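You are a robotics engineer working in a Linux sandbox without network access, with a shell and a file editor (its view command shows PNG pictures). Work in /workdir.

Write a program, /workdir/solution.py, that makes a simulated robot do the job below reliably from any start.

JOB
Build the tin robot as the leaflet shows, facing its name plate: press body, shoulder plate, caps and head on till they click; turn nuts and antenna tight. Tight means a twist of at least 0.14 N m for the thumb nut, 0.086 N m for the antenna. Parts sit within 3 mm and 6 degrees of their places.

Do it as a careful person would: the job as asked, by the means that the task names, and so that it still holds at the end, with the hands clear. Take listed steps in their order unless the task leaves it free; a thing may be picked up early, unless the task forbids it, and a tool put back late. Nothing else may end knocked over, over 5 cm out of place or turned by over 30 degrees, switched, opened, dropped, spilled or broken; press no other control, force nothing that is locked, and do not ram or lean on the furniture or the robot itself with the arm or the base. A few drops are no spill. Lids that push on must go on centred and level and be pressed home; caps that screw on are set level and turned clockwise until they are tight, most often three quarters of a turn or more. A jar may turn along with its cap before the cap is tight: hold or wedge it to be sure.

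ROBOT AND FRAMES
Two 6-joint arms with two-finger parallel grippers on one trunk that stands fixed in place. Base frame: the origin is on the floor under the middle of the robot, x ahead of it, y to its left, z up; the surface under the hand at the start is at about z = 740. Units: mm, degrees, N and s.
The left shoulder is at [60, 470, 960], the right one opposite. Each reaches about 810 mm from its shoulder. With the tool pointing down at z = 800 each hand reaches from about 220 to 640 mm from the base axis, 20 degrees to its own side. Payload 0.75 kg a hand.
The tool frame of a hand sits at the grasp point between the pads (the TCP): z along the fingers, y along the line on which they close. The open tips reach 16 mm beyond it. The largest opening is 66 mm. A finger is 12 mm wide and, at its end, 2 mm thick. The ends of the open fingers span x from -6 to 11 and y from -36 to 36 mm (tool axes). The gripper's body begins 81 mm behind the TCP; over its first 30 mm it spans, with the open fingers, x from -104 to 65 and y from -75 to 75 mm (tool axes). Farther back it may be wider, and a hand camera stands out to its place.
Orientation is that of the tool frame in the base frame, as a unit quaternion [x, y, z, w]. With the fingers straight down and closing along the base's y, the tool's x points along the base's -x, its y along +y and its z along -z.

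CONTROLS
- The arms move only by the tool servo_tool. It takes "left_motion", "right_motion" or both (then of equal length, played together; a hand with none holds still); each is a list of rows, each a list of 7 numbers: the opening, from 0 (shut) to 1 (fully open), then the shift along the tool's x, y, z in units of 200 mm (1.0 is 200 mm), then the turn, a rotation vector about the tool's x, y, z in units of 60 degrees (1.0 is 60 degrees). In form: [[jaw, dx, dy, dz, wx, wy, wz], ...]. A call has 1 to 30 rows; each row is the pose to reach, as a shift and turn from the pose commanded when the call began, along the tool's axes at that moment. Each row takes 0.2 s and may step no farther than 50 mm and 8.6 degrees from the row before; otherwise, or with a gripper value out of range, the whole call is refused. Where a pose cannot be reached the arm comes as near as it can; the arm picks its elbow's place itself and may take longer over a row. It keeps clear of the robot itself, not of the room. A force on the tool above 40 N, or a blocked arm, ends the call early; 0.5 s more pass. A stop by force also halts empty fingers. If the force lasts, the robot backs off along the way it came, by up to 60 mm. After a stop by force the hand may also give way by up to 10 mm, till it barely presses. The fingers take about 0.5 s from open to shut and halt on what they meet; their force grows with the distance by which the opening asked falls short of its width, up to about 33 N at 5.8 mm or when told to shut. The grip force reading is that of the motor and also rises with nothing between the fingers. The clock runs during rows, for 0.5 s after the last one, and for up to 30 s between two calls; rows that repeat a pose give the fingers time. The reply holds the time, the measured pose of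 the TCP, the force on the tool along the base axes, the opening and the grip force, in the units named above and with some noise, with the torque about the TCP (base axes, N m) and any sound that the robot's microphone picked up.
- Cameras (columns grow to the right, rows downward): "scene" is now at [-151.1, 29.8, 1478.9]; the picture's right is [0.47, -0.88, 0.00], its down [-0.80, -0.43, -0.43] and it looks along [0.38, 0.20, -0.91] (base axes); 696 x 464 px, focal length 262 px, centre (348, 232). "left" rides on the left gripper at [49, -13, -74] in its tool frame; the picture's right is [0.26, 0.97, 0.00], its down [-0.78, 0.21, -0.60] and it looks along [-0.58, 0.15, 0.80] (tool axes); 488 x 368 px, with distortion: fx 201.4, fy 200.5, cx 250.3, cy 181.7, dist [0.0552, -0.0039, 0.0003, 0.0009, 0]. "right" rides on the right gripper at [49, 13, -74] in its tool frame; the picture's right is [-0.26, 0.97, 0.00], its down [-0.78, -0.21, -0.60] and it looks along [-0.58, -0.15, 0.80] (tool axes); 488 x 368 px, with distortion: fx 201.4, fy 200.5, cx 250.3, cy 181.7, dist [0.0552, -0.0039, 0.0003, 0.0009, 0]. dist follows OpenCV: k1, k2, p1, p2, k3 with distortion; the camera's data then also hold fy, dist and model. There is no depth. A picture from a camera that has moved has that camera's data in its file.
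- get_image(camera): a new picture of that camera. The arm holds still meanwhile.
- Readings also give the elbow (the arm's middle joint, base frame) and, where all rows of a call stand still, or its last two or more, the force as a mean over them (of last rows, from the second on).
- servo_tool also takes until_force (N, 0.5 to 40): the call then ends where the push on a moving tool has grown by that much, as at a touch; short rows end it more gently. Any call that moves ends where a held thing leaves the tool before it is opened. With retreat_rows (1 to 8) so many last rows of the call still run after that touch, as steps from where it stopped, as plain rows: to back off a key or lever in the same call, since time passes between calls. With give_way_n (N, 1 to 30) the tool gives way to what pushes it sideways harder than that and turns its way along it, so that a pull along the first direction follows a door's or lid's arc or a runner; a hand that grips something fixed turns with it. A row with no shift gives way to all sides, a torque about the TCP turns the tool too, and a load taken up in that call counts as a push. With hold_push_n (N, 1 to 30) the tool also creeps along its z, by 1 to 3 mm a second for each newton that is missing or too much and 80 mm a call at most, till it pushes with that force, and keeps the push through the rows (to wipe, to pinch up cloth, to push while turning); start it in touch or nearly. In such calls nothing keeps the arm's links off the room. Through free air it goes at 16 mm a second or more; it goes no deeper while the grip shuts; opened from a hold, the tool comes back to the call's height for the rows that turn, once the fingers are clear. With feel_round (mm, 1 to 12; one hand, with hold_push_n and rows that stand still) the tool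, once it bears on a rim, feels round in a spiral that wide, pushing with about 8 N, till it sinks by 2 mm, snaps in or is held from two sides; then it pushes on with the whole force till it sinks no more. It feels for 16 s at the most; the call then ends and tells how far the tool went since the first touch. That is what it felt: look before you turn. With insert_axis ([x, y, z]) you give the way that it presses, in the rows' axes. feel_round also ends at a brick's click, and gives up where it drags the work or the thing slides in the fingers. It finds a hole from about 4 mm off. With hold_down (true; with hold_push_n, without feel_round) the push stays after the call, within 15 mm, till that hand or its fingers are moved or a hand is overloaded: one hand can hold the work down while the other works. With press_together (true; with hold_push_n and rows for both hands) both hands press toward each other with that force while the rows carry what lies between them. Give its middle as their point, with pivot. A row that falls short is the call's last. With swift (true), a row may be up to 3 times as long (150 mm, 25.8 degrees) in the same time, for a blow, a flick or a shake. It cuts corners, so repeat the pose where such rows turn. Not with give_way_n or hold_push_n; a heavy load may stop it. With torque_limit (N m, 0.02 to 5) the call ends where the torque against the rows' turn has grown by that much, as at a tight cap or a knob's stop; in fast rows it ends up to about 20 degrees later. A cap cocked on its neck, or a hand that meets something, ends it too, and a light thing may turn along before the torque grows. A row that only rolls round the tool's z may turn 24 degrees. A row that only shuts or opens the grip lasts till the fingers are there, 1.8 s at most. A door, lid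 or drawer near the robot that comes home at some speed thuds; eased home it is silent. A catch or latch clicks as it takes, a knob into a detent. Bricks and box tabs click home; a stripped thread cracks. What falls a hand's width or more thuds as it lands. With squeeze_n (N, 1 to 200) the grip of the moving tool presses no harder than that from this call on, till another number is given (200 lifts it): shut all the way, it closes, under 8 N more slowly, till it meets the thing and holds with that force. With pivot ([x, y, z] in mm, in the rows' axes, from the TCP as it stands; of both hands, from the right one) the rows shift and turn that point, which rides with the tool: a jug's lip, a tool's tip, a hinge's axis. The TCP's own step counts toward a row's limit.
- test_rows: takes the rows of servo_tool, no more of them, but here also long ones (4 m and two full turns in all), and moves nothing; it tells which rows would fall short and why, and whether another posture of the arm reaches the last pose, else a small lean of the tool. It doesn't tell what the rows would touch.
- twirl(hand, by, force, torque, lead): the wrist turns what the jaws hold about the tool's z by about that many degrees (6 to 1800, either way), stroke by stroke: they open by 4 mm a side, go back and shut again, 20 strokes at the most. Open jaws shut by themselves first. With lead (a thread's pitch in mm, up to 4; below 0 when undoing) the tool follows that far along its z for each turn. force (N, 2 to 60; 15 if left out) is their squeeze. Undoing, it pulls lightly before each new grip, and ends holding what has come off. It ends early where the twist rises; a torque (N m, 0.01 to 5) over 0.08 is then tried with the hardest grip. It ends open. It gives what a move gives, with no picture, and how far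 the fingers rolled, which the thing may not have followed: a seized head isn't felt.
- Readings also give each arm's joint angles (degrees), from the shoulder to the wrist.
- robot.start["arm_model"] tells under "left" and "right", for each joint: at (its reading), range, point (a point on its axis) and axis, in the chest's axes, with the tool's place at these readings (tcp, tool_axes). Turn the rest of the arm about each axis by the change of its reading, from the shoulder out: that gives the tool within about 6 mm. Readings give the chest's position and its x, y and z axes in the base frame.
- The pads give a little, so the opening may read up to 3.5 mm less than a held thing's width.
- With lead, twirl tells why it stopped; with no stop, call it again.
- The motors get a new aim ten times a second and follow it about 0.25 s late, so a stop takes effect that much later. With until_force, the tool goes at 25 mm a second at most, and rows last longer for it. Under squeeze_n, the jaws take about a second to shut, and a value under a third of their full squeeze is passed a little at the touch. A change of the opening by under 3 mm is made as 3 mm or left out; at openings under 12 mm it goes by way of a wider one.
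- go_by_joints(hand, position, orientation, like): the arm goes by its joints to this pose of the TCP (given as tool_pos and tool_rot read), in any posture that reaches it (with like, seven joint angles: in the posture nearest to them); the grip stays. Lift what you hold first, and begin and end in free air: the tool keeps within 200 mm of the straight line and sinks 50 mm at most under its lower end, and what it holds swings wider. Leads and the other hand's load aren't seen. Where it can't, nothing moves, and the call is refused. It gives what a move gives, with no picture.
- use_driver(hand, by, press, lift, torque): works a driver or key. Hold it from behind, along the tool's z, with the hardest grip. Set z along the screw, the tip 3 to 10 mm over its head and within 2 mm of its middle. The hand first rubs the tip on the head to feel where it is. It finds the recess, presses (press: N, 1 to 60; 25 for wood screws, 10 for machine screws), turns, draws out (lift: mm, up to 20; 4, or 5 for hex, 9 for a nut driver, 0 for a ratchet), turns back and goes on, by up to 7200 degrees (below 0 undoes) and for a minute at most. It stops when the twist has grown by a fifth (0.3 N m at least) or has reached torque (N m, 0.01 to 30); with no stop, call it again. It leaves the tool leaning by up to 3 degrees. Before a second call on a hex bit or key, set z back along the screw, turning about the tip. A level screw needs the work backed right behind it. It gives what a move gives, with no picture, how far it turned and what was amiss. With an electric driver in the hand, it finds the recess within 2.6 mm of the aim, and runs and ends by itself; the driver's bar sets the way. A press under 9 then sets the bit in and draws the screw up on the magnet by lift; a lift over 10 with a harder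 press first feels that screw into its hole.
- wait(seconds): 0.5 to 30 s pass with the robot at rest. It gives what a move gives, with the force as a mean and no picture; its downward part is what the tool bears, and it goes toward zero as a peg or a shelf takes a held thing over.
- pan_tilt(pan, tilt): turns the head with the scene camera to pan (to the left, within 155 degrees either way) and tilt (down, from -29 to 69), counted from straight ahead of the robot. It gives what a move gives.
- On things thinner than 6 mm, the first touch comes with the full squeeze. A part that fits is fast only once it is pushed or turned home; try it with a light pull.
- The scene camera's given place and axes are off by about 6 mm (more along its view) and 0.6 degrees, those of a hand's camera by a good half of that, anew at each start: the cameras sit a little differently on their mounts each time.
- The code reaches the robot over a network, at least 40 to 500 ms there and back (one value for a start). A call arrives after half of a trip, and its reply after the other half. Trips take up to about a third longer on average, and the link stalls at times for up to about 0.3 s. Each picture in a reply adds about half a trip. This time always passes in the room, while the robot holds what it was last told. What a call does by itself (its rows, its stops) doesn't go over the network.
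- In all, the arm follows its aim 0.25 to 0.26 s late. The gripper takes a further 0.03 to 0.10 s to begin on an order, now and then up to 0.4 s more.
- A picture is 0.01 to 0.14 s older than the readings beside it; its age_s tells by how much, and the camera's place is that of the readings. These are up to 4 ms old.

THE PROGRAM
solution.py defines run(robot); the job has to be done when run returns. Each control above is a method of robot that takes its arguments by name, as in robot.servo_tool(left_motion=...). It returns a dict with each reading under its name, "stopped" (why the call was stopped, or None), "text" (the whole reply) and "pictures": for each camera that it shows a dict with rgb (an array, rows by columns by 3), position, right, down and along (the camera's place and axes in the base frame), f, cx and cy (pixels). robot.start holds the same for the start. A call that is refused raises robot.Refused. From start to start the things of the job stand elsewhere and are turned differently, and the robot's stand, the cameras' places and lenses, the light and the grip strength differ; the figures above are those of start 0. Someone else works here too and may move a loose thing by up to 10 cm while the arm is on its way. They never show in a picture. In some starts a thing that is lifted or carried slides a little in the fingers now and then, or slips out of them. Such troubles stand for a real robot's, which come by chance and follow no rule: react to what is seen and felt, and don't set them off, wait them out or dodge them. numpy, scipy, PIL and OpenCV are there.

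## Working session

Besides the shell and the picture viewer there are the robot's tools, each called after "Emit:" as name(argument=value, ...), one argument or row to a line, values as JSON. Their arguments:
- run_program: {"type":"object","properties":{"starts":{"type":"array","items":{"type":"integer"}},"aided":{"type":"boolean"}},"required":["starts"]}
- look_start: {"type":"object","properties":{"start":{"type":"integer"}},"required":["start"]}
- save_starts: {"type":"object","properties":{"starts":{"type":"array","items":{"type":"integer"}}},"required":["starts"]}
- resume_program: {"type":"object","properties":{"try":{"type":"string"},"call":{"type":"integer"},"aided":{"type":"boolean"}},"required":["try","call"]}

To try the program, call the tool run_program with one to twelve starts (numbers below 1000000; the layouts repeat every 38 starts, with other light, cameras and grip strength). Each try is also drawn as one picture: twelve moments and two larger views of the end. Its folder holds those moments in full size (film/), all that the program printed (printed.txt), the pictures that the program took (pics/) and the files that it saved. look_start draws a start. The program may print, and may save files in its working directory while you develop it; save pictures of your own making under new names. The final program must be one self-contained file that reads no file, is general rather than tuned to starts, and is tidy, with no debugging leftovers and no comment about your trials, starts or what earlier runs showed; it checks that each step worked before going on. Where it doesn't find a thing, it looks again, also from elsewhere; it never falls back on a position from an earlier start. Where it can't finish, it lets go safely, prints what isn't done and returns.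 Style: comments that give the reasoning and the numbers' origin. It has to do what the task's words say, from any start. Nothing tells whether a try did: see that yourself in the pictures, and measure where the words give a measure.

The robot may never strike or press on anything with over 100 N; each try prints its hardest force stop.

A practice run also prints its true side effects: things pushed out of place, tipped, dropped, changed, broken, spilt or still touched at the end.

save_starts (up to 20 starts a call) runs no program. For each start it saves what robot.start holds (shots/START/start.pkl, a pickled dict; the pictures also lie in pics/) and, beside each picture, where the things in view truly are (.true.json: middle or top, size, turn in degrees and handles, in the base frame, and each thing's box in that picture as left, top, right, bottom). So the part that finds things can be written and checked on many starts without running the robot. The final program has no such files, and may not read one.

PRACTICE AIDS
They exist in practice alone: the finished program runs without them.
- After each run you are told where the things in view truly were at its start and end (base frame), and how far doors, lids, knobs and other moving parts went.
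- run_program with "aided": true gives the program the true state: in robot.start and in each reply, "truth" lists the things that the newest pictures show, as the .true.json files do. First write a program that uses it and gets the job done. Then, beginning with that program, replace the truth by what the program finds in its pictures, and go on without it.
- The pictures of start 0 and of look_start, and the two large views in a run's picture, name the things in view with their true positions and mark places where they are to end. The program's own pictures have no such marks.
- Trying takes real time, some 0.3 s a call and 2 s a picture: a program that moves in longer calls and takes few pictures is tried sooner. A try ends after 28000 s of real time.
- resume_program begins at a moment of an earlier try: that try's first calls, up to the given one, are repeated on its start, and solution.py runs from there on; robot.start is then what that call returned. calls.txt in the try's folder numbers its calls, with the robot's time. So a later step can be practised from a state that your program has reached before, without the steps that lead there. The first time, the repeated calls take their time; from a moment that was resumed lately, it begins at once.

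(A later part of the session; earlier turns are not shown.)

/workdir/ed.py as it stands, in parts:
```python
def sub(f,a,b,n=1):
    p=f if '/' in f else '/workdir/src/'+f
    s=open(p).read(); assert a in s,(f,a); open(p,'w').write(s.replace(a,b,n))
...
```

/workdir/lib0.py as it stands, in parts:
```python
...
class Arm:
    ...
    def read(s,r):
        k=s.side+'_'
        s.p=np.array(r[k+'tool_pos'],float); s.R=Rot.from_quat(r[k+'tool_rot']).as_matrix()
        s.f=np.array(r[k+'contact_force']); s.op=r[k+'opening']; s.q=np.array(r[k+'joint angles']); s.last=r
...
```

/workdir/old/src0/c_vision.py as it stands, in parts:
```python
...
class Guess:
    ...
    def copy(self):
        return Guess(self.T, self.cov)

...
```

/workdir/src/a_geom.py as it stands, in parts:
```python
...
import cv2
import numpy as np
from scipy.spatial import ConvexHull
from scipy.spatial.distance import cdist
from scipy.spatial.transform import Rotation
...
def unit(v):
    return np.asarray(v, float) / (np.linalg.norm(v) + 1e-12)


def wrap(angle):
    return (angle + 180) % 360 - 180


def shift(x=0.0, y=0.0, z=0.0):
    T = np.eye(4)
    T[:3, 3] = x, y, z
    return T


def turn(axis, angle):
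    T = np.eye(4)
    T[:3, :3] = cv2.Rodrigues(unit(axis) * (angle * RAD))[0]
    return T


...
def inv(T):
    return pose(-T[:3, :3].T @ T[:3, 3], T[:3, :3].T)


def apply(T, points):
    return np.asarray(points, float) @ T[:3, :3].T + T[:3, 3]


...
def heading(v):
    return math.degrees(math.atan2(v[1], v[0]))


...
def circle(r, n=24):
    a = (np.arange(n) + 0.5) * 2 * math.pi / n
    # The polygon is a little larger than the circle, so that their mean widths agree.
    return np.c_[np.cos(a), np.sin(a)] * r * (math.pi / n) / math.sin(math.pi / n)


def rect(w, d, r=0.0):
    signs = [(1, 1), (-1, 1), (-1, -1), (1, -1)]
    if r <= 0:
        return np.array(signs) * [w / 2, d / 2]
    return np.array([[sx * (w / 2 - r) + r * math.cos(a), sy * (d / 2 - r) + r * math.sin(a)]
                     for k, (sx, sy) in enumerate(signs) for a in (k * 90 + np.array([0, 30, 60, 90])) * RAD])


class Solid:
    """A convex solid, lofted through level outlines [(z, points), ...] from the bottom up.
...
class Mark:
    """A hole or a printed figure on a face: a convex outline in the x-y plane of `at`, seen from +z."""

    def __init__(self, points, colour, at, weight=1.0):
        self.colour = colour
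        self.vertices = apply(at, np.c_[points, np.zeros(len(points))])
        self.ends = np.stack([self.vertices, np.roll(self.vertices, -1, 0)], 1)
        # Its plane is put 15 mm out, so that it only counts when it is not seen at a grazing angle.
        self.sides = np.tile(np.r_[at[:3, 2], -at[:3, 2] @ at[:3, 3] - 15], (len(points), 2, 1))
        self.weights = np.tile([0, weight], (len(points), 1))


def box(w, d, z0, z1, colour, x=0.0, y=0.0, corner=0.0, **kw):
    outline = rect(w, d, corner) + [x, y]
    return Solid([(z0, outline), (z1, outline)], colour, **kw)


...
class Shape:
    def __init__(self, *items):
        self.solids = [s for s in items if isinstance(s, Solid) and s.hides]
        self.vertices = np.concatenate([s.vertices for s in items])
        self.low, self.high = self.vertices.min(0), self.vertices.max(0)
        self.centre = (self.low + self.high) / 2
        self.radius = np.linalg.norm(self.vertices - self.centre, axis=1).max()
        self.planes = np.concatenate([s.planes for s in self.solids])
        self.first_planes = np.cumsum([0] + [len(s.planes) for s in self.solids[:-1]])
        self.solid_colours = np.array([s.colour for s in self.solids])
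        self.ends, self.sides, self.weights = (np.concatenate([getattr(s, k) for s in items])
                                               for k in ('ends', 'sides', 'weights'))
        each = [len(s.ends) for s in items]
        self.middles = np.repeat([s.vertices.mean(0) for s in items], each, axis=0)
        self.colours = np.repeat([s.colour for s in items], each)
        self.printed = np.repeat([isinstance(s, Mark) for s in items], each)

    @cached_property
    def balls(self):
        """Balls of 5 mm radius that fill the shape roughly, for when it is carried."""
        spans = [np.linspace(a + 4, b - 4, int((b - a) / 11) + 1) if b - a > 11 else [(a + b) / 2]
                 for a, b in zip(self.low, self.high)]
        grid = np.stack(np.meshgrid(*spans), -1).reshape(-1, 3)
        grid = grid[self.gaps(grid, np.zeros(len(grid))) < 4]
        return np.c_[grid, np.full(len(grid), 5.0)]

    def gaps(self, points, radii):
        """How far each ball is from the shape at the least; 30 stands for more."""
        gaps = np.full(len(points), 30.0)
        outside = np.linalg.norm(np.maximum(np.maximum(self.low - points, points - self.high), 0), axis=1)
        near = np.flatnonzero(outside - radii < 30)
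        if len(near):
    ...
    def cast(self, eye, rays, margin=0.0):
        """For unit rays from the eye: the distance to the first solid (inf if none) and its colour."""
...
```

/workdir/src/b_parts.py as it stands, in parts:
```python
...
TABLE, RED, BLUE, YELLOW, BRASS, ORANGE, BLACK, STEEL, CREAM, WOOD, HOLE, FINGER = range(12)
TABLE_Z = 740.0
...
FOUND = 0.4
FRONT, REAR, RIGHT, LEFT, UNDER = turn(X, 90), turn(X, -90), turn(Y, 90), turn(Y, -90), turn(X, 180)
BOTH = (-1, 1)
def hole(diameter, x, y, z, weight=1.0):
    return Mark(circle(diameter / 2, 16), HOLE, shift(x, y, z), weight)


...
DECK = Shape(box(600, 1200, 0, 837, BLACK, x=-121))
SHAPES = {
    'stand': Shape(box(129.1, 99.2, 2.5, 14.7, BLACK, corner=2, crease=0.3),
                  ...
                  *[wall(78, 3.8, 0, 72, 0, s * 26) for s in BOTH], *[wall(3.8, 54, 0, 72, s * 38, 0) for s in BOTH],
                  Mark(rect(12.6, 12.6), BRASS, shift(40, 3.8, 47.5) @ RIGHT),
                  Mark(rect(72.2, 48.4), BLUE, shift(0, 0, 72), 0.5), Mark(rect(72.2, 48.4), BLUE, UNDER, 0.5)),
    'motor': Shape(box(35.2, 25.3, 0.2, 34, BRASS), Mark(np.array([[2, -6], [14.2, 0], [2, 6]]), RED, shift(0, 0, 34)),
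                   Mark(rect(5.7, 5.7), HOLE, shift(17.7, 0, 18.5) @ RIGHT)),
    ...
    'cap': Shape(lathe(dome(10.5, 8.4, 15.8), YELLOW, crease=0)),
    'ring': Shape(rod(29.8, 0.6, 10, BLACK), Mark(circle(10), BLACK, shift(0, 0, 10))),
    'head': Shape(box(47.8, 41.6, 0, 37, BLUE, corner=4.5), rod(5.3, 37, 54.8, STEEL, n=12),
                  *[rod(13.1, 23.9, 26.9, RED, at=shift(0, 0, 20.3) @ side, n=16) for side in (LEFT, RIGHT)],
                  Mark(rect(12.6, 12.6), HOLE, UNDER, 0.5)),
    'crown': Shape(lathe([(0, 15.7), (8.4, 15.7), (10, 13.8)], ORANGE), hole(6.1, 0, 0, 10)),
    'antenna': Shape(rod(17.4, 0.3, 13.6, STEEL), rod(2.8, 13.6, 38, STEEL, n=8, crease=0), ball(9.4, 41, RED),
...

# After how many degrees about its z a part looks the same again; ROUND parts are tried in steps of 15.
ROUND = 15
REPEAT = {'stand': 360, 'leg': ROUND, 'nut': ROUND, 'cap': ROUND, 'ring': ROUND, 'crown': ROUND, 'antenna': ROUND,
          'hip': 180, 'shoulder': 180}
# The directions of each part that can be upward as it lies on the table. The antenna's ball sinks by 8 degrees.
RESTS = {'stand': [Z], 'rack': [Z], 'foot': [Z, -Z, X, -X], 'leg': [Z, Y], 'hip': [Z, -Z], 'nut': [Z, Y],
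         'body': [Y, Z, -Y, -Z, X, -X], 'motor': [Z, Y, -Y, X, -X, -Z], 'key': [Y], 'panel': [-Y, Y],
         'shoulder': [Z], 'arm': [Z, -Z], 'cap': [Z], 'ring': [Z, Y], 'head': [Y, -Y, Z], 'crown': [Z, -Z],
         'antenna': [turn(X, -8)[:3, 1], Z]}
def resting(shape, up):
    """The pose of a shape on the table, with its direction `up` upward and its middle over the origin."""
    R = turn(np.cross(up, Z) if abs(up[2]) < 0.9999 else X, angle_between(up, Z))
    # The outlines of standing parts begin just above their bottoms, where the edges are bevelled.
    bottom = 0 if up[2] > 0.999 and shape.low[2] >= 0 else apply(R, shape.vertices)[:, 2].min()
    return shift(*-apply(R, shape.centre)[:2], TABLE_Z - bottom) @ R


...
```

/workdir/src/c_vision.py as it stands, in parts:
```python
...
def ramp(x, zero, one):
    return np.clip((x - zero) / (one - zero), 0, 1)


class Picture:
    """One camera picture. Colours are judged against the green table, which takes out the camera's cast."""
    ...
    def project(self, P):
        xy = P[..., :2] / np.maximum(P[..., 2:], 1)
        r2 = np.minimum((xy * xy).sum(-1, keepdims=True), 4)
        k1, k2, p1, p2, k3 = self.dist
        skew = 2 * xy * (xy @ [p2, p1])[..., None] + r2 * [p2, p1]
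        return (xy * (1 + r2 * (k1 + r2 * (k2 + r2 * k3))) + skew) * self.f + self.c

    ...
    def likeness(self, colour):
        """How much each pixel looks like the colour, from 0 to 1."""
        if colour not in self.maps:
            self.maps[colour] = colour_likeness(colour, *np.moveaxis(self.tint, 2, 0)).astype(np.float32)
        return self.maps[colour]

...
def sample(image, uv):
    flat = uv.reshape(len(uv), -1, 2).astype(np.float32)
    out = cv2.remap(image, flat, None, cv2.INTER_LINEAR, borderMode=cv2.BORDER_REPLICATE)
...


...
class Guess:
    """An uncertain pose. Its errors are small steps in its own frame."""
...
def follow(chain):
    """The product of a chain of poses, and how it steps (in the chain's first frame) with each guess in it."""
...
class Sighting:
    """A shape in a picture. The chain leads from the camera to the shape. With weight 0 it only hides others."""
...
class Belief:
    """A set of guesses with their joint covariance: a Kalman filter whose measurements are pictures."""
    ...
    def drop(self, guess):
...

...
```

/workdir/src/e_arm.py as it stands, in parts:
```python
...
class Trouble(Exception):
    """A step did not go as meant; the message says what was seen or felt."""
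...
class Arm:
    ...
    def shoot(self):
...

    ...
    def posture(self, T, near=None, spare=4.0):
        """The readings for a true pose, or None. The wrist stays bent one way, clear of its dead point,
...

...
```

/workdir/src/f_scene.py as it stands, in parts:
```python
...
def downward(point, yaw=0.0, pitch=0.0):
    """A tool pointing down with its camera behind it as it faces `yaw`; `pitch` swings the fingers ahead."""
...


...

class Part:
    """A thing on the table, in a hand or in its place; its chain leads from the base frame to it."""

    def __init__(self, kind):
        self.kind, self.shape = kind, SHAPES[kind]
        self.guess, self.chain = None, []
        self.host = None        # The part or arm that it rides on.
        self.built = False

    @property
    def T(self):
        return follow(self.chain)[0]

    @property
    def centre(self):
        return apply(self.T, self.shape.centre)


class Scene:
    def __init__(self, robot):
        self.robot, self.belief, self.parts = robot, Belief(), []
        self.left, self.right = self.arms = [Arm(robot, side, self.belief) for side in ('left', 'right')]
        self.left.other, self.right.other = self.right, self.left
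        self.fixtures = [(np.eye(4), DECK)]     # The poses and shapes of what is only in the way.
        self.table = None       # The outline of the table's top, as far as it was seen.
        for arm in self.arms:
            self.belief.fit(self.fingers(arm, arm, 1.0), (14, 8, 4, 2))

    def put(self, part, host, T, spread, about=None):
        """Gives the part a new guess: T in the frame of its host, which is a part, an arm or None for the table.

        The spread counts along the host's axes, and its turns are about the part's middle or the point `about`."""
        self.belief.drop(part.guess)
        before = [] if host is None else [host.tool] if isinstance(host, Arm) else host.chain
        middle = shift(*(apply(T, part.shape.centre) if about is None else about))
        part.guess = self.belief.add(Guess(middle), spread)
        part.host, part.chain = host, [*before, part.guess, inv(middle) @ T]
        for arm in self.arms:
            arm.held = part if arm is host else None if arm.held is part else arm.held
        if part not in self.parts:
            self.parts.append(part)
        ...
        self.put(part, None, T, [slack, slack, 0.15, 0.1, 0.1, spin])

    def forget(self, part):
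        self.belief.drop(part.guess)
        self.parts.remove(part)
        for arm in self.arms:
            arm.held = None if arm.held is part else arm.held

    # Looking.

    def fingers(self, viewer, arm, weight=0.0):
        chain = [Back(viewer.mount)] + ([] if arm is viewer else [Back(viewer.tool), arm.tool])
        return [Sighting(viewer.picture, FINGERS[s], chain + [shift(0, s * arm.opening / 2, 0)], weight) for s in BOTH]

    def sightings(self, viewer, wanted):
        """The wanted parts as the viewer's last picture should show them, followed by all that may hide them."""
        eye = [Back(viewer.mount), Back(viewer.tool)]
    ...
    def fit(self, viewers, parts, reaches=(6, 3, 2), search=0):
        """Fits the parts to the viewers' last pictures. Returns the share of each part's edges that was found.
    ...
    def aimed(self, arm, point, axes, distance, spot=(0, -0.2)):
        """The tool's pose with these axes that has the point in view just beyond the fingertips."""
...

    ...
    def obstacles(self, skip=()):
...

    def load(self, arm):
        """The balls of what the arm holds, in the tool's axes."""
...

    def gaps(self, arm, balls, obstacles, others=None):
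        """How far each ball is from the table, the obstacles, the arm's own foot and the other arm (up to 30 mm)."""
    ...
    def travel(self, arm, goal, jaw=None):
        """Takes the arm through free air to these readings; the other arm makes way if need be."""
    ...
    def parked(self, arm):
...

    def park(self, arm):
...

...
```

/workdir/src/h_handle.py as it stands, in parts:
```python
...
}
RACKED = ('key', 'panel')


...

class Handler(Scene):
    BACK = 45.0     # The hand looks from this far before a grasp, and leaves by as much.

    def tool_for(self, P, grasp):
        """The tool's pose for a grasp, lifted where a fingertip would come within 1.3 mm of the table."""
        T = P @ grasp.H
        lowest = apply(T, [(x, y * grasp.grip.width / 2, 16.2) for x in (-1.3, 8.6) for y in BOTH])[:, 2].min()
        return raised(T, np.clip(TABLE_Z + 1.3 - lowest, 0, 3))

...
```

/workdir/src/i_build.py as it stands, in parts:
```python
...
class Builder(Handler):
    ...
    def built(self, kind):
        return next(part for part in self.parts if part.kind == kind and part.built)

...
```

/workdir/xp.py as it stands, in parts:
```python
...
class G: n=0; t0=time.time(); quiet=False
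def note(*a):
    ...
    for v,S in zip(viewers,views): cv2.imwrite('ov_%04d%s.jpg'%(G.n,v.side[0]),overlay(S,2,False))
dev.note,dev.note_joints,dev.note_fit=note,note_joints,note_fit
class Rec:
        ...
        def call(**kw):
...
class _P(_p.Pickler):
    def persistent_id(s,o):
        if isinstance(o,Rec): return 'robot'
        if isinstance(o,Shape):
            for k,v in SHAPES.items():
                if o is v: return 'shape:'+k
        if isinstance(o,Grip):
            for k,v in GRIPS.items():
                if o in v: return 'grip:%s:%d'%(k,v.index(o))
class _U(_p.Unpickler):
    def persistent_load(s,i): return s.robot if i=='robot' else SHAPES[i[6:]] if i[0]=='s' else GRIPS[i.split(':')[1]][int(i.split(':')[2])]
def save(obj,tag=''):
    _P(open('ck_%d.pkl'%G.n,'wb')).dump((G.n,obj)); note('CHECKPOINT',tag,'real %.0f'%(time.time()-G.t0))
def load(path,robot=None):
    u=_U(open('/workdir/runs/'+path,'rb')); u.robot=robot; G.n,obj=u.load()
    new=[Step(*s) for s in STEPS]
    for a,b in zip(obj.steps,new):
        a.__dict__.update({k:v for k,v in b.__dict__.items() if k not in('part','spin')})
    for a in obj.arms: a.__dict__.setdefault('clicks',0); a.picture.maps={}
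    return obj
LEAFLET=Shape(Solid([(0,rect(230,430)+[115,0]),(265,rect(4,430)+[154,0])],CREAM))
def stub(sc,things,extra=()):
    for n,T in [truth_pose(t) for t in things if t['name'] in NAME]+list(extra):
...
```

View /workdir/v/a.png

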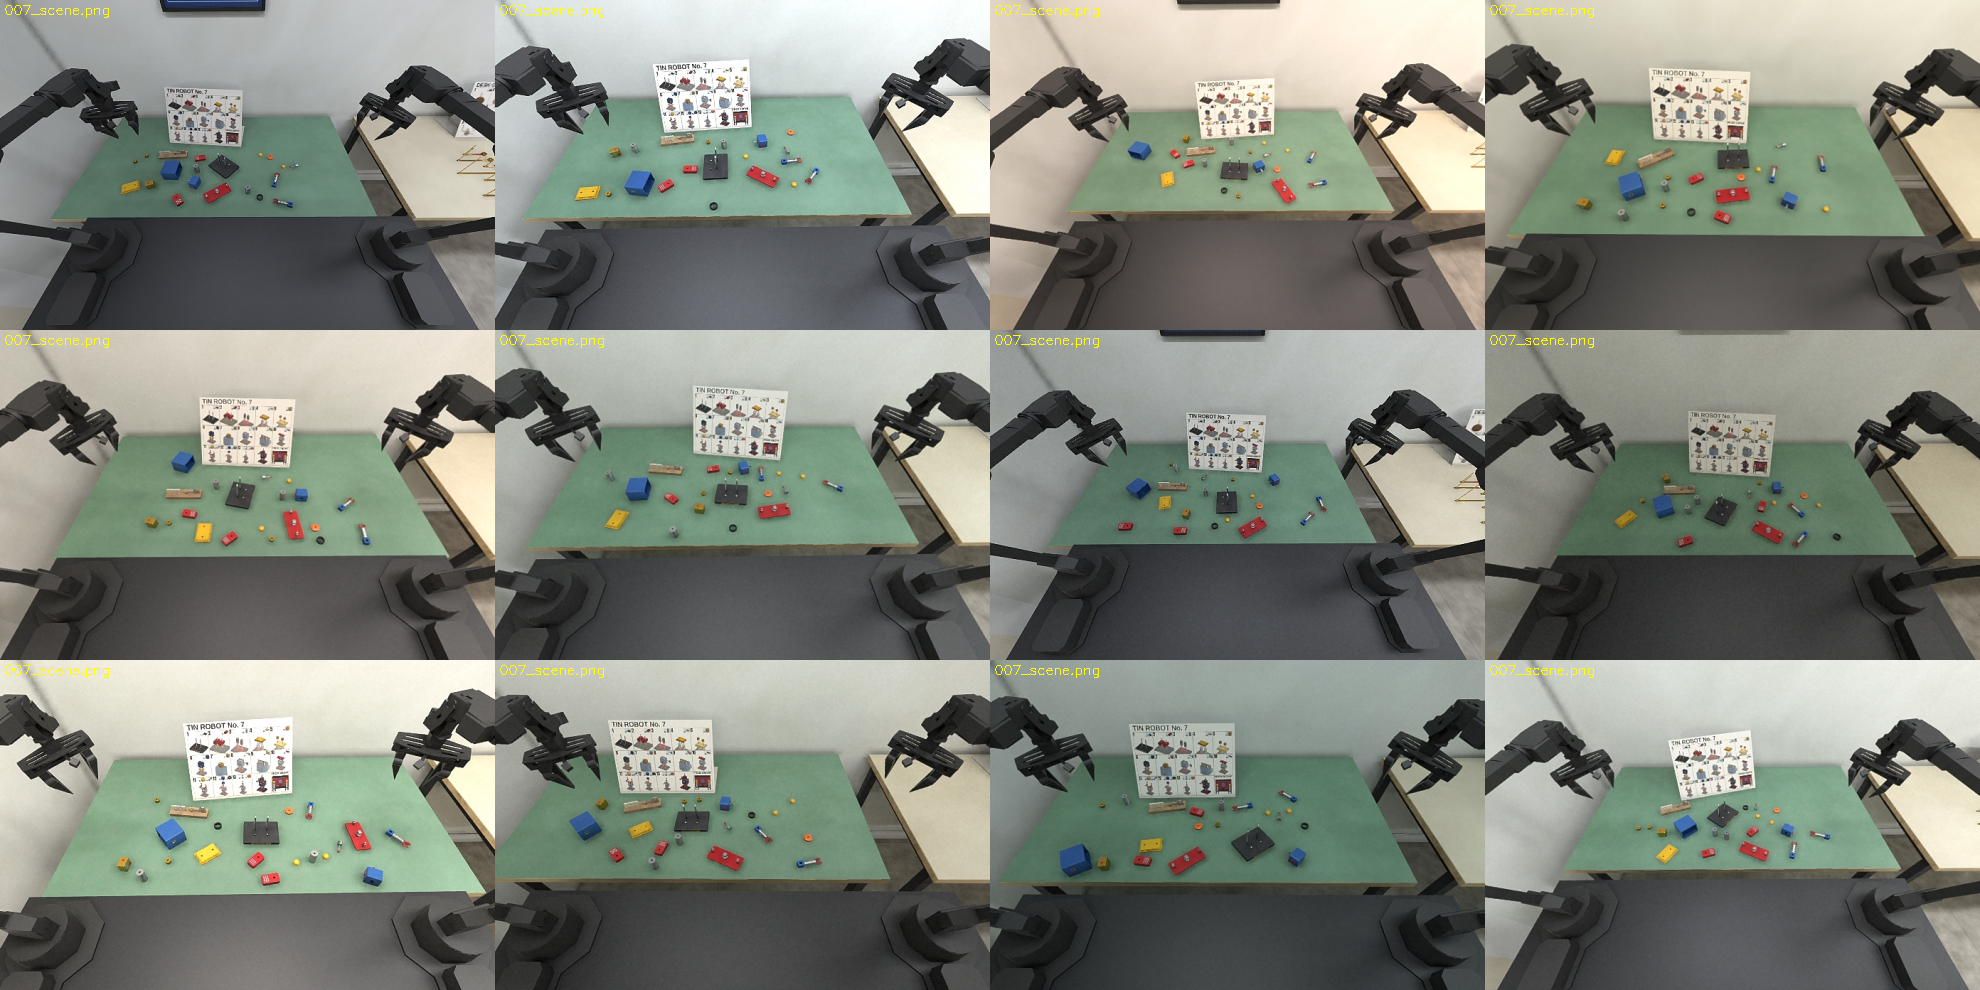

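```bash
cd /workdir && cp -r src src_bak1 && python - <<'EOF'
from ed import *
# --- shapes: marks as thin solids for painting
sub('a_geom.py','''    """A hole or a printed figure on a face: a convex outline in the x-y plane of `at`, seen from +z."""

    def __init__(self, points, colour, at, weight=1.0):
        self.colour = colour
''','''    """A hole or a printed figure on a face: a convex outline in the x-y plane of `at`, seen from +z.

    With weight 0 it only counts where areas of colour are compared."""

    def __init__(self, points, colour, at, weight=1.0):
        self.colour, self.film = colour, Solid([(-0.3, points), (0.3, points)], colour, at)
''')
sub('a_geom.py','''        self.solids = [s for s in items if isinstance(s, Solid) and s.hides]
''','''        self.solids = [s for s in items if isinstance(s, Solid) and s.hides]
        self.films = [s.film for s in items if isinstance(s, Mark)]
''')
sub('a_geom.py','''    @cached_property
    def balls(self):''','''    @cached_property
    def painted(self):
        """The shape with its marks as thin solids, so that rays see them."""
        return Shape(*self.solids, *self.films)

    @cached_property
    def balls(self):''')
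sub('b_parts.py',"""                  Mark(rect(12.6, 12.6), BRASS, shift(40, 3.8, 47.5) @ RIGHT),
""","""                  Mark(rect(12.6, 12.6), BRASS, shift(40, 3.8, 47.5) @ RIGHT),
                  Mark(rect(40, 13), STEEL, shift(0, -28, 13.5) @ FRONT, 0), Mark(rect(44, 27), HOLE, shift(0, -28, 46.5) @ FRONT, 0),
""")
sub('b_parts.py',"""                  Mark(rect(12.6, 12.6), HOLE, UNDER, 0.5)),
""","""                  *[Mark(circle(5.5, 12), YELLOW, shift(s * 11, -20.8, 24) @ FRONT, 0) for s in BOTH],
                  Mark(rect(28, 7), HOLE, shift(0, -20.8, 8.5) @ FRONT, 0), Mark(rect(12.6, 12.6), HOLE, UNDER, 0.5)),
""")
sub('b_parts.py',"Mark(circle(10), BLACK, shift(0, 0, 10))),","Mark(circle(10), BLACK, shift(0, 0, 10)), hole(19, 0, 0, 10.2, 0)),")
sub('b_parts.py',"SHAPES = {","""# The leaflet leans back by 30 degrees from its foot line, which lies along y; its prop is behind it.
LEAFLET = Shape(Solid([(0, rect(230, 440) + [110, 0]), (270, rect(8, 440) + [154, 0])], CREAM))
SHAPES = {""")
# --- parts and scene
cut('f_scene.py','class Part:','    # Looking.','''class Part:
    """A thing on the table, in a hand or in its place; its chain leads from the base frame to it."""

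    def __init__(self, kind):
        self.kind, self.shape = kind, SHAPES[kind]
        self.guess, self.links = None, []       # It has no guess while it is missing.
        self.host = None                        # The part or arm that it rides on.
        self.built = kind == 'stand'

    @property
    def chain(self):
        host = self.host
        return ([] if host is None else [host.tool] if isinstance(host, Arm) else host.chain) + self.links

    @property
    def root(self):
        return self.host.root if isinstance(self.host, Part) else self

    @property
    def T(self):
        return follow(self.chain)[0]

    @property
    def centre(self):
        return apply(self.T, self.shape.centre)


class Scene:
    def __init__(self, robot):
        self.robot, self.belief = robot, Belief()
        self.left, self.right = self.arms = [Arm(robot, side, self.belief) for side in ('left', 'right')]
        self.left.other, self.right.other = self.right, self.left
        self.fixtures = [(np.eye(4), DECK)]     # The poses and shapes of what is only in the way.
        self.table = None                       # The outline of the table's top, as far as it was seen.
        self.kit = [Part(kind) for kind in SHAPES for _ in range(2 if kind in TWINS else 1)]
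        for part in self.kit:
            if part.kind in RACKED:
                self.put(part, self.first('rack'), shift(*RACKED[part.kind]), [1, 0.5, 0.5, 2, 1, 1])
        for arm in self.arms:
            self.belief.fit(self.fingers(arm, arm, 1.0), (14, 8, 4, 2))

    @property
    def parts(self):
        """The parts whose places are known."""
        return [part for part in self.kit if part.root.guess]

    def first(self, kind):
        return next(part for part in self.kit if part.kind == kind)

    def put(self, part, host, T, spread, about=None):
        """Gives the part a new guess: T in the frame of its host, which is a part, an arm or None for the table.

        The spread counts along the host's axes, and its turns are about the part's middle or the point `about`."""
        self.forget(part)
        middle = shift(*(apply(T, part.shape.centre) if about is None else about))
        part.guess = self.belief.add(Guess(middle), spread)
        part.host, part.links = host, [part.guess, inv(middle) @ T]
        if host in self.arms:
            host.held = part

    def lay(self, part, T, slack=3.0, spin=4.0):
        self.put(part, None, T, [slack, slack, 0.15, 0.1, 0.1, spin])

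    def forget(self, part):
        self.belief.drop(part.guess)
        if part.host in self.arms:
            part.host.held = None
        part.guess, part.links, part.host = None, [], None

''')
sub('h_handle.py',"RACKED = ('key', 'panel')\n","")
sub('h_handle.py',"class Handler(Scene):","class Handler(Finder):")
sub('b_parts.py',"# After how many degrees","""TWINS = ('foot', 'leg', 'nut', 'arm', 'cap')
RACKED = {'key': (55, 0, 23), 'panel': (-39.5, 0, 4)}       # Where these two stand in the rack's slot.
# After how many degrees""")
sub('i_build.py',"""        return next(part for part in self.parts if part.kind == kind and part.built)""","""        return next(part for part in self.kit if part.kind == kind and part.built)""")
EOF
cat > src/g_find.py <<'EOF'


# ---------------------------------------------------------------------------
# Finding the parts: the scene camera shows where something lies, and a hand's camera what it is.
# ---------------------------------------------------------------------------

def grown(mask, by):
    return cv2.dilate(mask.astype(np.uint8), cv2.getStructuringElement(cv2.MORPH_ELLIPSE, (2 * by + 1,) * 2)) > 0


def opened(mask, size):
    """The mask without what is thinner than `size` pixels."""
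    return ndimage.binary_opening(mask, np.ones((size, size)))


def islands(mask):
    """The mask's connected pieces, the largest first, each as an array of pixels (column, row)."""
    labels, count = ndimage.label(mask, np.ones((3, 3)))
    return sorted((np.argwhere(labels == k + 1)[:, ::-1] for k in range(count)), key=len, reverse=True)


def posed(family, P):
    return [(P @ T, shape) for T, shape in family]


class View:
    """A picture with its camera's pose C, for comparing whole areas of colour."""

    def __init__(self, picture, C):
        self.picture, self.C, self.gains = picture, C, {}
        self.grid = np.dstack(np.meshgrid(np.arange(picture.width), np.arange(picture.height)))
        self.rays = (picture.rays(self.grid) @ C[:3, :3].T).reshape(picture.height, picture.width, 3)
        self.green = picture.likeness(TABLE) > 0.45

    def ground(self, uv, height=0.0):
        """Where the pixels lie on a level this far above the table."""
        rays = self.picture.rays(uv) @ self.C[:3, :3].T
        return self.C[:3, 3] + rays * (TABLE_Z + height - self.C[2, 3]) / np.minimum(rays[:, 2:], -0.05)

    def pixels(self, points):
        return self.picture.project(apply(inv(self.C), points))

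    def paint(self, bodies, window=np.s_[:, :], margin=0.0):
        """The colours that these posed shapes would show in a window of the picture; -1 where there is none."""
        rays = self.rays[window].reshape(-1, 3)
        depth, colours = np.full(len(rays), np.inf), np.full(len(rays), -1)
        for T, shape in bodies:
            d, c = (shape if margin else shape.painted).cast(apply(inv(T), self.C[:3, 3]), rays @ T[:3, :3], margin)
            colours[d < depth] = c[d < depth]
            depth = np.minimum(depth, d)
        return colours.reshape(self.rays[window].shape[:2])

    def window(self, bodies, samples=999):
        """The part of the picture that holds the shapes, thinned out to about so many samples a side."""
        uv = self.pixels(np.concatenate([apply(T, shape.vertices) for T, shape in bodies]))
        low, high = (np.clip(c, 0, [self.picture.width, self.picture.height]).astype(int) for c in (uv.min(0) - 1, uv.max(0) + 2))
        step = 1 + (high - low).max() // samples
        return np.s_[low[1]:high[1]:step, low[0]:high[0]:step]

    def gain(self, colour):
        """What a pixel says for a shape that has this colour there: 1.3 if it has it too, -1 if it is bare table."""
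        if colour not in self.gains:
            like = self.picture.likeness
            if colour == HOLE:
                # A hole shows its dark wall or the table, but not the bright paint round it.
                paint = np.max([like(c) for c in (RED, BLUE, YELLOW, ORANGE)], axis=0)
                gain = 0.3 + np.maximum(1 - paint, ramp(self.picture.tint[..., 2], -0.6, -1.1))
            else:
                gain = 0.3 + like(colour) - 1.3 * like(TABLE)
            self.gains[colour] = gain.astype(np.float32)
        return self.gains[colour]


class Draft:
    """One answer to what a blob is: a part with its riders, at the pose P."""

    def __init__(self, part, family, rest, P):
        self.part, self.family, self.rest, self.P = part, family, rest, P

    def settle(self, view, blob):
        """Slides the draft to where it explains the most. Returns False if its size or main colour rules it out."""
        bodies = posed(self.family, self.P)
        window = view.window(bodies, 30)
        colours, area = view.paint(bodies, window), window[0].step ** 2
        uv, colours = view.grid[window][colours >= 0], colours[colours >= 0]
        if not (0.35 < len(uv) * area / len(blob) < 2.8
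                and view.picture.likeness(np.bincount(colours).argmax())[blob[:, 1], blob[:, 0]].mean() > 0.12):
            return False
        nudges = np.linspace(-0.2, 0.2, 5) * math.sqrt(len(blob))
        shifts = blob.mean(0) - uv.mean(0) + np.array(list(product(nudges, nudges)))
        gains = area * sum(sample(view.gain(c), uv[colours == c][:, None] + shifts).sum(0) for c in np.unique(colours))
        self.gain = gains.max()
        self.move(view, view.pixels(apply(self.P, self.part.shape.centre)) + shifts[gains.argmax()], self.P)
        return True

    def move(self, view, uv, P):
        """Lays the draft on the table with its middle at a pixel, turned as P is."""
        M = P @ inv(self.rest)
        spot = view.ground(uv, apply(self.rest, self.part.shape.centre)[2] - TABLE_Z)[0]
        self.P = shift(*spot[:2]) @ turn(Z, heading([M[0, 0] + M[1, 1], M[1, 0] - M[0, 1]])) @ self.rest

    def sharpen(self, view, fingers):
        """Fits the draft's edges, with some freedom off the table for a camera that isn't calibrated yet."""
        middle = shift(*apply(self.P, self.part.shape.centre))
        guess = Guess(middle)
        Belief((guess, [4, 4, 5, 2, 2, 9])).fit(
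            [Sighting(view.picture, shape, [inv(view.C), guess, inv(middle) @ T])
             for T, shape in posed(self.family, self.P)] + fingers, (6, 3, 2))
        fitted = guess.value @ inv(middle) @ self.P
        self.move(view, view.pixels(guess.value[:3, 3]), fitted)
        bodies = posed(self.family, fitted)
        window = view.window(bodies)
        self.colours, self.gains = np.full(view.green.shape, -1), np.zeros(view.green.shape)
        self.colours[window] = view.paint(bodies, window)
        for colour in np.unique(self.colours[self.colours >= 0]):
            self.gains[self.colours == colour] = view.gain(colour)[self.colours == colour]
        self.gain = self.gains.sum()
        self.quality = self.gain / 1.3 / max((self.colours >= 0).sum(), 1)

    def same(self, other):
        if other.part is not self.part or other.rest is not self.rest:
            return False
        repeat = REPEAT.get(self.part.kind, 360) if abs(self.rest[2, 2]) > 0.9 else 180 if self.part.kind in ENDS_ALIKE else 360
        return abs(wrap(heading((self.P @ inv(other.P))[:3, 0]) * 360 / repeat)) * repeat / 360 < 20

    def lead_over(self, other):
        """How many pixels speak for this draft against the other, leaving out slivers along the edges."""
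        return (self.gains - other.gains)[opened(self.colours != other.colours, 2)].sum()


class Finder(Scene):
    # Till the parts are found, the hands stay above the tallest of them, the stand's rods.
    UNKNOWN = (shift(500, 0, TABLE_Z), Shape(box(1000, 2000, 0, 100, BLACK)))

    def family(self, root):
        return [(inv(root.T) @ part.T, part.shape) for part in self.kit if part.root is root]

    def missing(self):
        return [part for part in self.kit if part.host is None and not part.guess]

    def identify(self, view, blob, fingers):
        """The draft that explains the blob best, with its lead over the next best; None if there is none."""
        roots = {part.kind: part for part in self.kit if part.host is None}
        drafts = []
        for kind, part in roots.items():
            family = self.family(part)
            for up in RESTS[kind]:
                rest, repeat = resting(part.shape, up), REPEAT.get(kind, 360) if abs(up[2]) > 0.9 else 360
                for yaw in range(0, repeat, 15):
                    draft = Draft(part, family, rest, None)
                    draft.move(view, blob.mean(0), turn(Z, yaw) @ rest)
                    if draft.settle(view, blob):
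                        drafts.append(draft)
                    elif yaw == 0:
                        break
        best = []
        for draft in sorted(drafts, key=lambda draft: -draft.gain):
            if len(best) < 10 and draft.gain > 0.6 * max([d.gain for d in best] + [0]) and not any(map(draft.same, best)):
                best.append(draft)
        for draft in best:
            draft.sharpen(view, fingers)
        best.sort(key=lambda draft: -draft.gain)
        best = [draft for k, draft in enumerate(best) if not any(map(draft.same, best[:k]))]
        for draft in best:
            draft.lead = min((draft.lead_over(other) for other in best if other is not draft), default=99)
        note_drafts(view, blob, best)
        return max(best, key=lambda draft: draft.lead, default=None)

    def scan(self, arm, point, lenient):
        """Finds what the arm's last picture shows besides the known parts. Returns whether all is clear at the point.

        A thing that is partly hidden, or that could as well be another, waits for a better view unless `lenient`."""
        picture, C = arm.picture, arm.T @ arm.mount.value
        known = sorted((part for part in self.parts if not isinstance(part.root.host, Arm)
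                        and 0 < apply(inv(C), part.centre)[2] < 330
                        and picture.inside(picture.project(apply(inv(C), part.centre)))), key=lambda part: -part.shape.radius)
        if known:
            found = self.fit([arm], known, (8, 4, 2), 20)
            known = [part for part in known if found[part] > FOUND or part in self.hidden]
        view, fingers = View(picture, arm.T @ arm.mount.value), self.fingers(arm, arm)
        ground = view.ground(view.grid[::2, ::2]).reshape(-1, 3)
        off = cv2.resize(((ground[:, :2] @ self.table[:, :2].T + self.table[:, 2]).max(1) > 60).astype(np.uint8)
                         .reshape(view.grid[::2, ::2].shape[:2]), view.green.shape[::-1], interpolation=cv2.INTER_NEAREST) > 0
        hiding = [(view.C @ follow(s.chain)[0], s.shape) for s in fingers]
        blocked = grown(view.paint(hiding, margin=1.0) >= 0, 3) | off | ~picture.inside(view.grid, 2)
        blocked |= view.paint([f for f in self.fixtures if f is not self.UNKNOWN], margin=1.0) >= 0
        rest = ~view.green & ~blocked & (view.paint([(part.T, part.shape) for part in known], margin=3.0) < 0)
        clear, tried = True, np.zeros_like(rest)
        for _ in range(12):
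            blobs = [(blob, view.ground(blob.mean(0), 12)[0]) for blob in islands(opened(rest & ~tried, 2)) if len(blob) > 30]
            # The smallest part covers 200 square millimetres.
            blobs = [(blob, spot) for blob, spot in blobs if np.linalg.norm(spot - view.C[:3, 3]) < 320
                     and len(blob) * (apply(inv(view.C), spot)[2] / picture.f[0]) ** 2 > 110]
            if not blobs or not self.missing():
                break
            blob, spot = blobs[0]
            cut = grown(blocked, 1)[blob[:, 1], blob[:, 0]].any()
            wanted = np.linalg.norm(view.ground(blob, 12) - point, axis=1).min() < 25
            draft = self.identify(view, blob, fingers) if wanted or not cut else None
            if (draft and draft.quality > 0.45 and (wanted and lenient or not cut and draft.lead > 12)
                    and self.adopt(arm, draft, known)):
                rest &= ~grown(draft.colours >= 0, 3)
            else:
                tried[blob[:, 1], blob[:, 0]] = True
                clear = clear and not wanted
        return clear

    def adopt(self, arm, draft, seen):
        """Takes the draft for a known part of its kind that should be near there, or else for a missing one."""
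        kin = [part for part in self.kit if part.kind == draft.part.kind and part.host is None and part not in seen]
        spot = apply(draft.P, draft.part.shape.centre)
        kin = [part for part in kin if part.guess and np.linalg.norm(part.centre - spot) < 45] + [part for part in kin if not part.guess]
        if not kin:
            return False
        self.lay(kin[0], draft.P, 25, 10)
        family = [part for part in self.kit if part.root is kin[0]]
        if max(self.fit([arm], family, (4, 2)).values()) < FOUND:
            self.forget(kin[0])
            return False
        seen += family
        note('  found', kin[0].kind, kin[0].centre, kin[0].T[2, :3], heading(kin[0].T[:3, 0]))
        return True

    def viewpoints(self, arm, point):
        """Yields postures that show the point steeply, the first from the arm's side and the others from round about."""
        facing = heading(point - arm.linkage.shoulder)
        for yaws in ((0, 25, -25), (70, 45), (-70, -45), (140, 110, -140, -110)):
            for yaw, distance, pitch in product(yaws, (215, 245, 280), (0, 12, 25)):
                q = arm.posture(self.aimed(arm, point, downward(point, facing + yaw, pitch), distance, (0, -0.3)))
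                if q is not None and self.gaps(arm, arm.balls(q, Arm.FULL), self.obstacles(), ()).min() > 15:
                    yield q
                    break

    def inspect(self, point):
        arm = min(self.arms, key=lambda arm: np.linalg.norm(point - arm.linkage.shoulder) + 120 * self.parked(arm))
        postures = list(self.viewpoints(arm, point)) or list(self.viewpoints(arm := arm.other, point))
        self.park(arm.other)
        for q in postures:
            self.travel(arm, q, Arm.FULL)
            arm.shoot()
            note_view(self, arm, point)
            if self.scan(arm, point, q is postures[-1]):
                return

    def overview(self):
        """A picture of the whole table, with both arms out of the way."""
        for arm in self.arms:
            self.park(arm)
        if self.table is None:
            self.left.call('pan_tilt', pan=0, tilt=50)
        picture = Picture(self.robot.get_image(camera='scene')['pictures']['scene'])
        view = View(picture, picture.read)
        if self.table is None:
            self.map_table(view)
        return view

    def map_table(self, view):
        """The table is the hull of the largest green area, and the leaflet the largest white area on it."""
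        top = cv2.convexHull(islands(opened(view.green, 3))[0].astype(np.int32))
        self.table = ConvexHull(view.ground(top)[:, :2]).equations
        tint = view.picture.tint
        white = (tint[..., 0] + tint[..., 1] > 0.15) & (np.abs(tint[..., 0] - tint[..., 1]) < 0.2) & (tint[..., 2] > 0.05)
        white &= cv2.fillConvexPoly(np.zeros(white.shape, np.uint8), top, 1) > 0
        sheet = islands(ndimage.binary_closing(white, np.ones((3, 3))))[0]
        foot = view.ground([(u, sheet[sheet[:, 0] == u, 1].max() + 0.5) for u in np.unique(sheet[:, 0])])
        # Parts in front of the leaflet notch its foot line, so the line that the most points lie on is taken.
        lines = [(a, unit(b - a)) for a, b in zip(foot, foot[len(foot) // 3:])]
        near = max((np.abs(np.cross(way, foot - a)[:, 2]) < 6 for a, way in lines), key=np.sum)
        slope, offset = np.polyfit(foot[near, 1], foot[near, 0], 1)
        y = (foot[near, 1].min() + foot[near, 1].max()) / 2
        self.fixtures.append((shift(slope * y + offset, y, TABLE_Z) @ turn(Z, -heading([1, slope])), LEAFLET))

    def gone(self, view, part):
        """Whether the scene picture shows bare table where the part should be, give or take 15 mm."""
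        bodies = posed(self.family(part), part.T)
        window = view.window(bodies)
        own = view.paint(bodies, window) >= 0
        return own.any() and grown(opened(~view.green, 2), 4)[window][own].mean() < 0.4

    def leads(self, view, thorough):
        """Points to look at: what the scene picture shows besides the known parts, then what it could not see."""
        known = view.paint([body for body in self.obstacles() if body is not self.UNKNOWN], margin=9.0) >= 0
        ground = view.ground(view.grid)
        inside = ((ground[:, :2] @ self.table[:, :2].T + self.table[:, 2]).max(1) < -6).reshape(known.shape)
        points = [view.ground(blob.mean(0), 12)[0] for blob in islands(opened(~view.green & inside & ~known, 2)) if len(blob) > 7]
        if thorough:
            grid = np.array(list(product(range(230, 800, 95), range(-650, 800, 95), [TABLE_Z + 12])))
            round_about = np.array(list(product(*[range(-45, 46, 15)] * 2, [-12])))
            hidden = 1 - sample(view.green.astype(np.float32), view.pixels(grid[:, None] + round_about)).mean(1)
            inside = (grid[:, :2] @ self.table[:, :2].T + self.table[:, 2]).max(1) < 30
            points += [grid[k] for k in np.argsort(-hidden) if inside[k] and hidden[k] > 0.05]
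        return [p for p in points if min(np.linalg.norm((p - arm.linkage.shoulder)[:2]) for arm in self.arms) < 800]

    def take_stock(self, needed):
        """Checks that the loose parts are still where they were, and looks for the missing ones.

        Only for the kinds that are `needed` does it also search what the scene camera can't see."""
        view = self.overview()
        for part in self.parts:
            if part.host is None and self.gone(view, part):
                note('gone', part.kind, part.centre)
                self.forget(part)
        visited = []
        self.fixtures.append(self.UNKNOWN)
        try:
            while self.missing():
                leads = self.leads(view, any(part.kind in needed for part in self.missing()))
                leads = [p for p in leads if all(np.linalg.norm(p - other) > 20 for other in visited)]
                if not leads:
                    break
                visited.append(leads[0])
                note('lead', leads[0], len(leads), [part.kind for part in self.missing()][:4])
                self.inspect(leads[0])
        finally:
            self.fixtures.pop()

    def seek(self, arm, part):
        """The part is not where it was thought to be; it may still be in the picture."""
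        point, root = part.centre, part.root
        self.forget(root)
        self.scan(arm, point, False)
        if not root.guess:
            raise Trouble('the %s is not where it was' % root.kind)
EOF
python - <<'EOF'
import sys; sys.path.insert(0,'/workdir')
from ed import *
sub('a_geom.py',"import numpy as np\n","import numpy as np\nfrom scipy import ndimage\n")
sub('b_parts.py',"# The directions of each part","ENDS_ALIKE = ('leg', 'nut', 'ring')\n# The directions of each part")
s=open('/workdir/xp.py').read()
s=s.replace("dev.note,dev.note_joints,dev.note_fit=note,note_joints,note_fit","""def note_drafts(view,blob,best):
    note('    blob',len(blob),view.ground(blob.mean(0),12)[0][:2].round(),' | '.join('%s %s %d g%d q%.2f l%d'%(d.part.kind,'xyz'[np.abs(d.rest[2,:3]).argmax()]+'+-'[int(d.rest[2,:3].sum()<0)],heading((d.P@inv(d.rest))[:3,0]),d.gain,d.quality,d.lead) for d in sorted(best,key=lambda d:-d.lead)[:3]))
def note_view(sc,arm,point):
    if not G.quiet: save(sc,'view',point)
for _k in ('note','note_joints','note_fit','note_drafts','note_view'): setattr(dev,_k,globals()[_k])""")
s=s.replace("def save(obj,tag=''):\n","def save(obj,tag='',point=None):\n    obj.point=point\n    for a in obj.arms: a.picture.maps={}\n")
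s=s.replace("""        if isinstance(o,Shape):
""","""        if o is Finder.UNKNOWN: return 'unknown'
        if isinstance(o,Shape):
""").replace("return s.robot if i=='robot' else","return s.robot if i=='robot' else Finder.UNKNOWN if i=='unknown' else")
s=s.replace("LEAFLET=Shape(Solid([(0,rect(230,430)+[115,0]),(265,rect(4,430)+[154,0])],CREAM))\n","")
s=s.replace("for a,b in zip(obj.steps,new):","for a,b in zip(getattr(obj,'steps',[]),new):")
open('/workdir/xp.py','w').write(s)
EOF
cat > t.py <<'EOF'
from xp import *
G.quiet=True; ims=[]
for s in [0,1,2,3,5,6,7,8,9,10,11,12]:
    st,data=pickle.load(open('runs/045_start%d/survey.pkl'%s,'rb'))
    class Fake: start=st; Refused=KeyError
    sc=Builder(Fake); t=time.time(); pic=Picture(data[0][2]['pictures']['scene']); v=View(pic,pic.read); sc.map_table(v)
    leads=sc.leads(v,False); T=sc.fixtures[1][0]
    err=[min(np.linalg.norm(l[:2]-t['centre'][:2]) for l in leads) for t in data[0][3]]
    print(s,len(leads),T[:2,3],round(heading(T[:3,0])),np.round(err),'%.1f'%(time.time()-t))
    im=pic.rgb[:,:,::-1].astype(np.uint8).copy(); m=v.paint(sc.fixtures,margin=1.)>=0; im[grown(m,1)&~m]=(255,0,255)
    for l in leads: cv2.circle(im,tuple(int(x) for x in v.pixels(l)),7,(0,0,255))
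    ims.append(im[70:350,30:670])
cv2.imwrite('v/a.png',np.vstack([np.hstack(ims[i:i+3]) for i in range(0,12,3)]))
EOF
python t.py
```

```text
0 22 [663.04 245.02] -5 [ 9.  7. 16.  8. 11. 16.  1. 44. 32.  7.  6. 16.  9. 11. 12.  6.] 0.5
1 22 [732.96 168.02] 6 [ 4.  4. 24.  3. 27. 14.  7. 38. 36.  9. 10. 14.  8.  7.  3. 14.] 0.5
2 20 [718.36  -2.62] 5 [22. 24. 17. 27. 15. 30. 17. 58. 28. 19. 17. 90. 19. 20. 19. 11.] 0.4
3 19 [735.31  70.68] 15 [ 3.  7. 29.  6. 22.  2. 13. 32. 43.  8.  5. 60.  7.  3.  3. 22.] 0.4
5 20 [645.83 145.14] -4 [ 26.  18.   9.  14.  12.  25.   4.  36.  46.  26.  31. 103.  22.  14.  17.   7.] 0.5
6 20 [691.59  10.19] -3 [10. 12. 29. 12. 26. 12. 13. 51. 23.  9. 10. 61. 10. 14. 12. 23.] 0.4
7 20 [747.43  30.52] -7 [ 18.  21.  40.  19.  29.  15.  23.  16.  58.  21.  20. 166.  19.  22.  19.  38.] 0.5
8 19 [690.43  75.97] -4 [ 9. 12. 51. 10. 43.  6. 20. 33. 44. 14. 14.  5. 11. 17. 14. 35.] 0.4
9 19 [646.71  19.  ] -5 [ 22.  17.   3.  17.   6.  29.  14.  64.  99.  19.  13. 147.  20.  20.  23.  42.] 0.5
10 20 [663.93  18.4 ] 6 [  2.   5.  29.   3.  18.   4.   3.  40.  34.   6.  12. 132.   5.   6.   3.  15.] 0.4
11 20 [692.98 336.43] 0 [ 1.  6. 26.  5. 23.  4. 16. 40. 34.  4.  3. 98.  0.  3.  2. 27.] 0.4
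12 21 [665.69 221.33] 1 [13. 11.  8.  8.  1. 15.  7. 39. 40. 13. 17. 84. 14. 12. 12. 17.] 0.5
```

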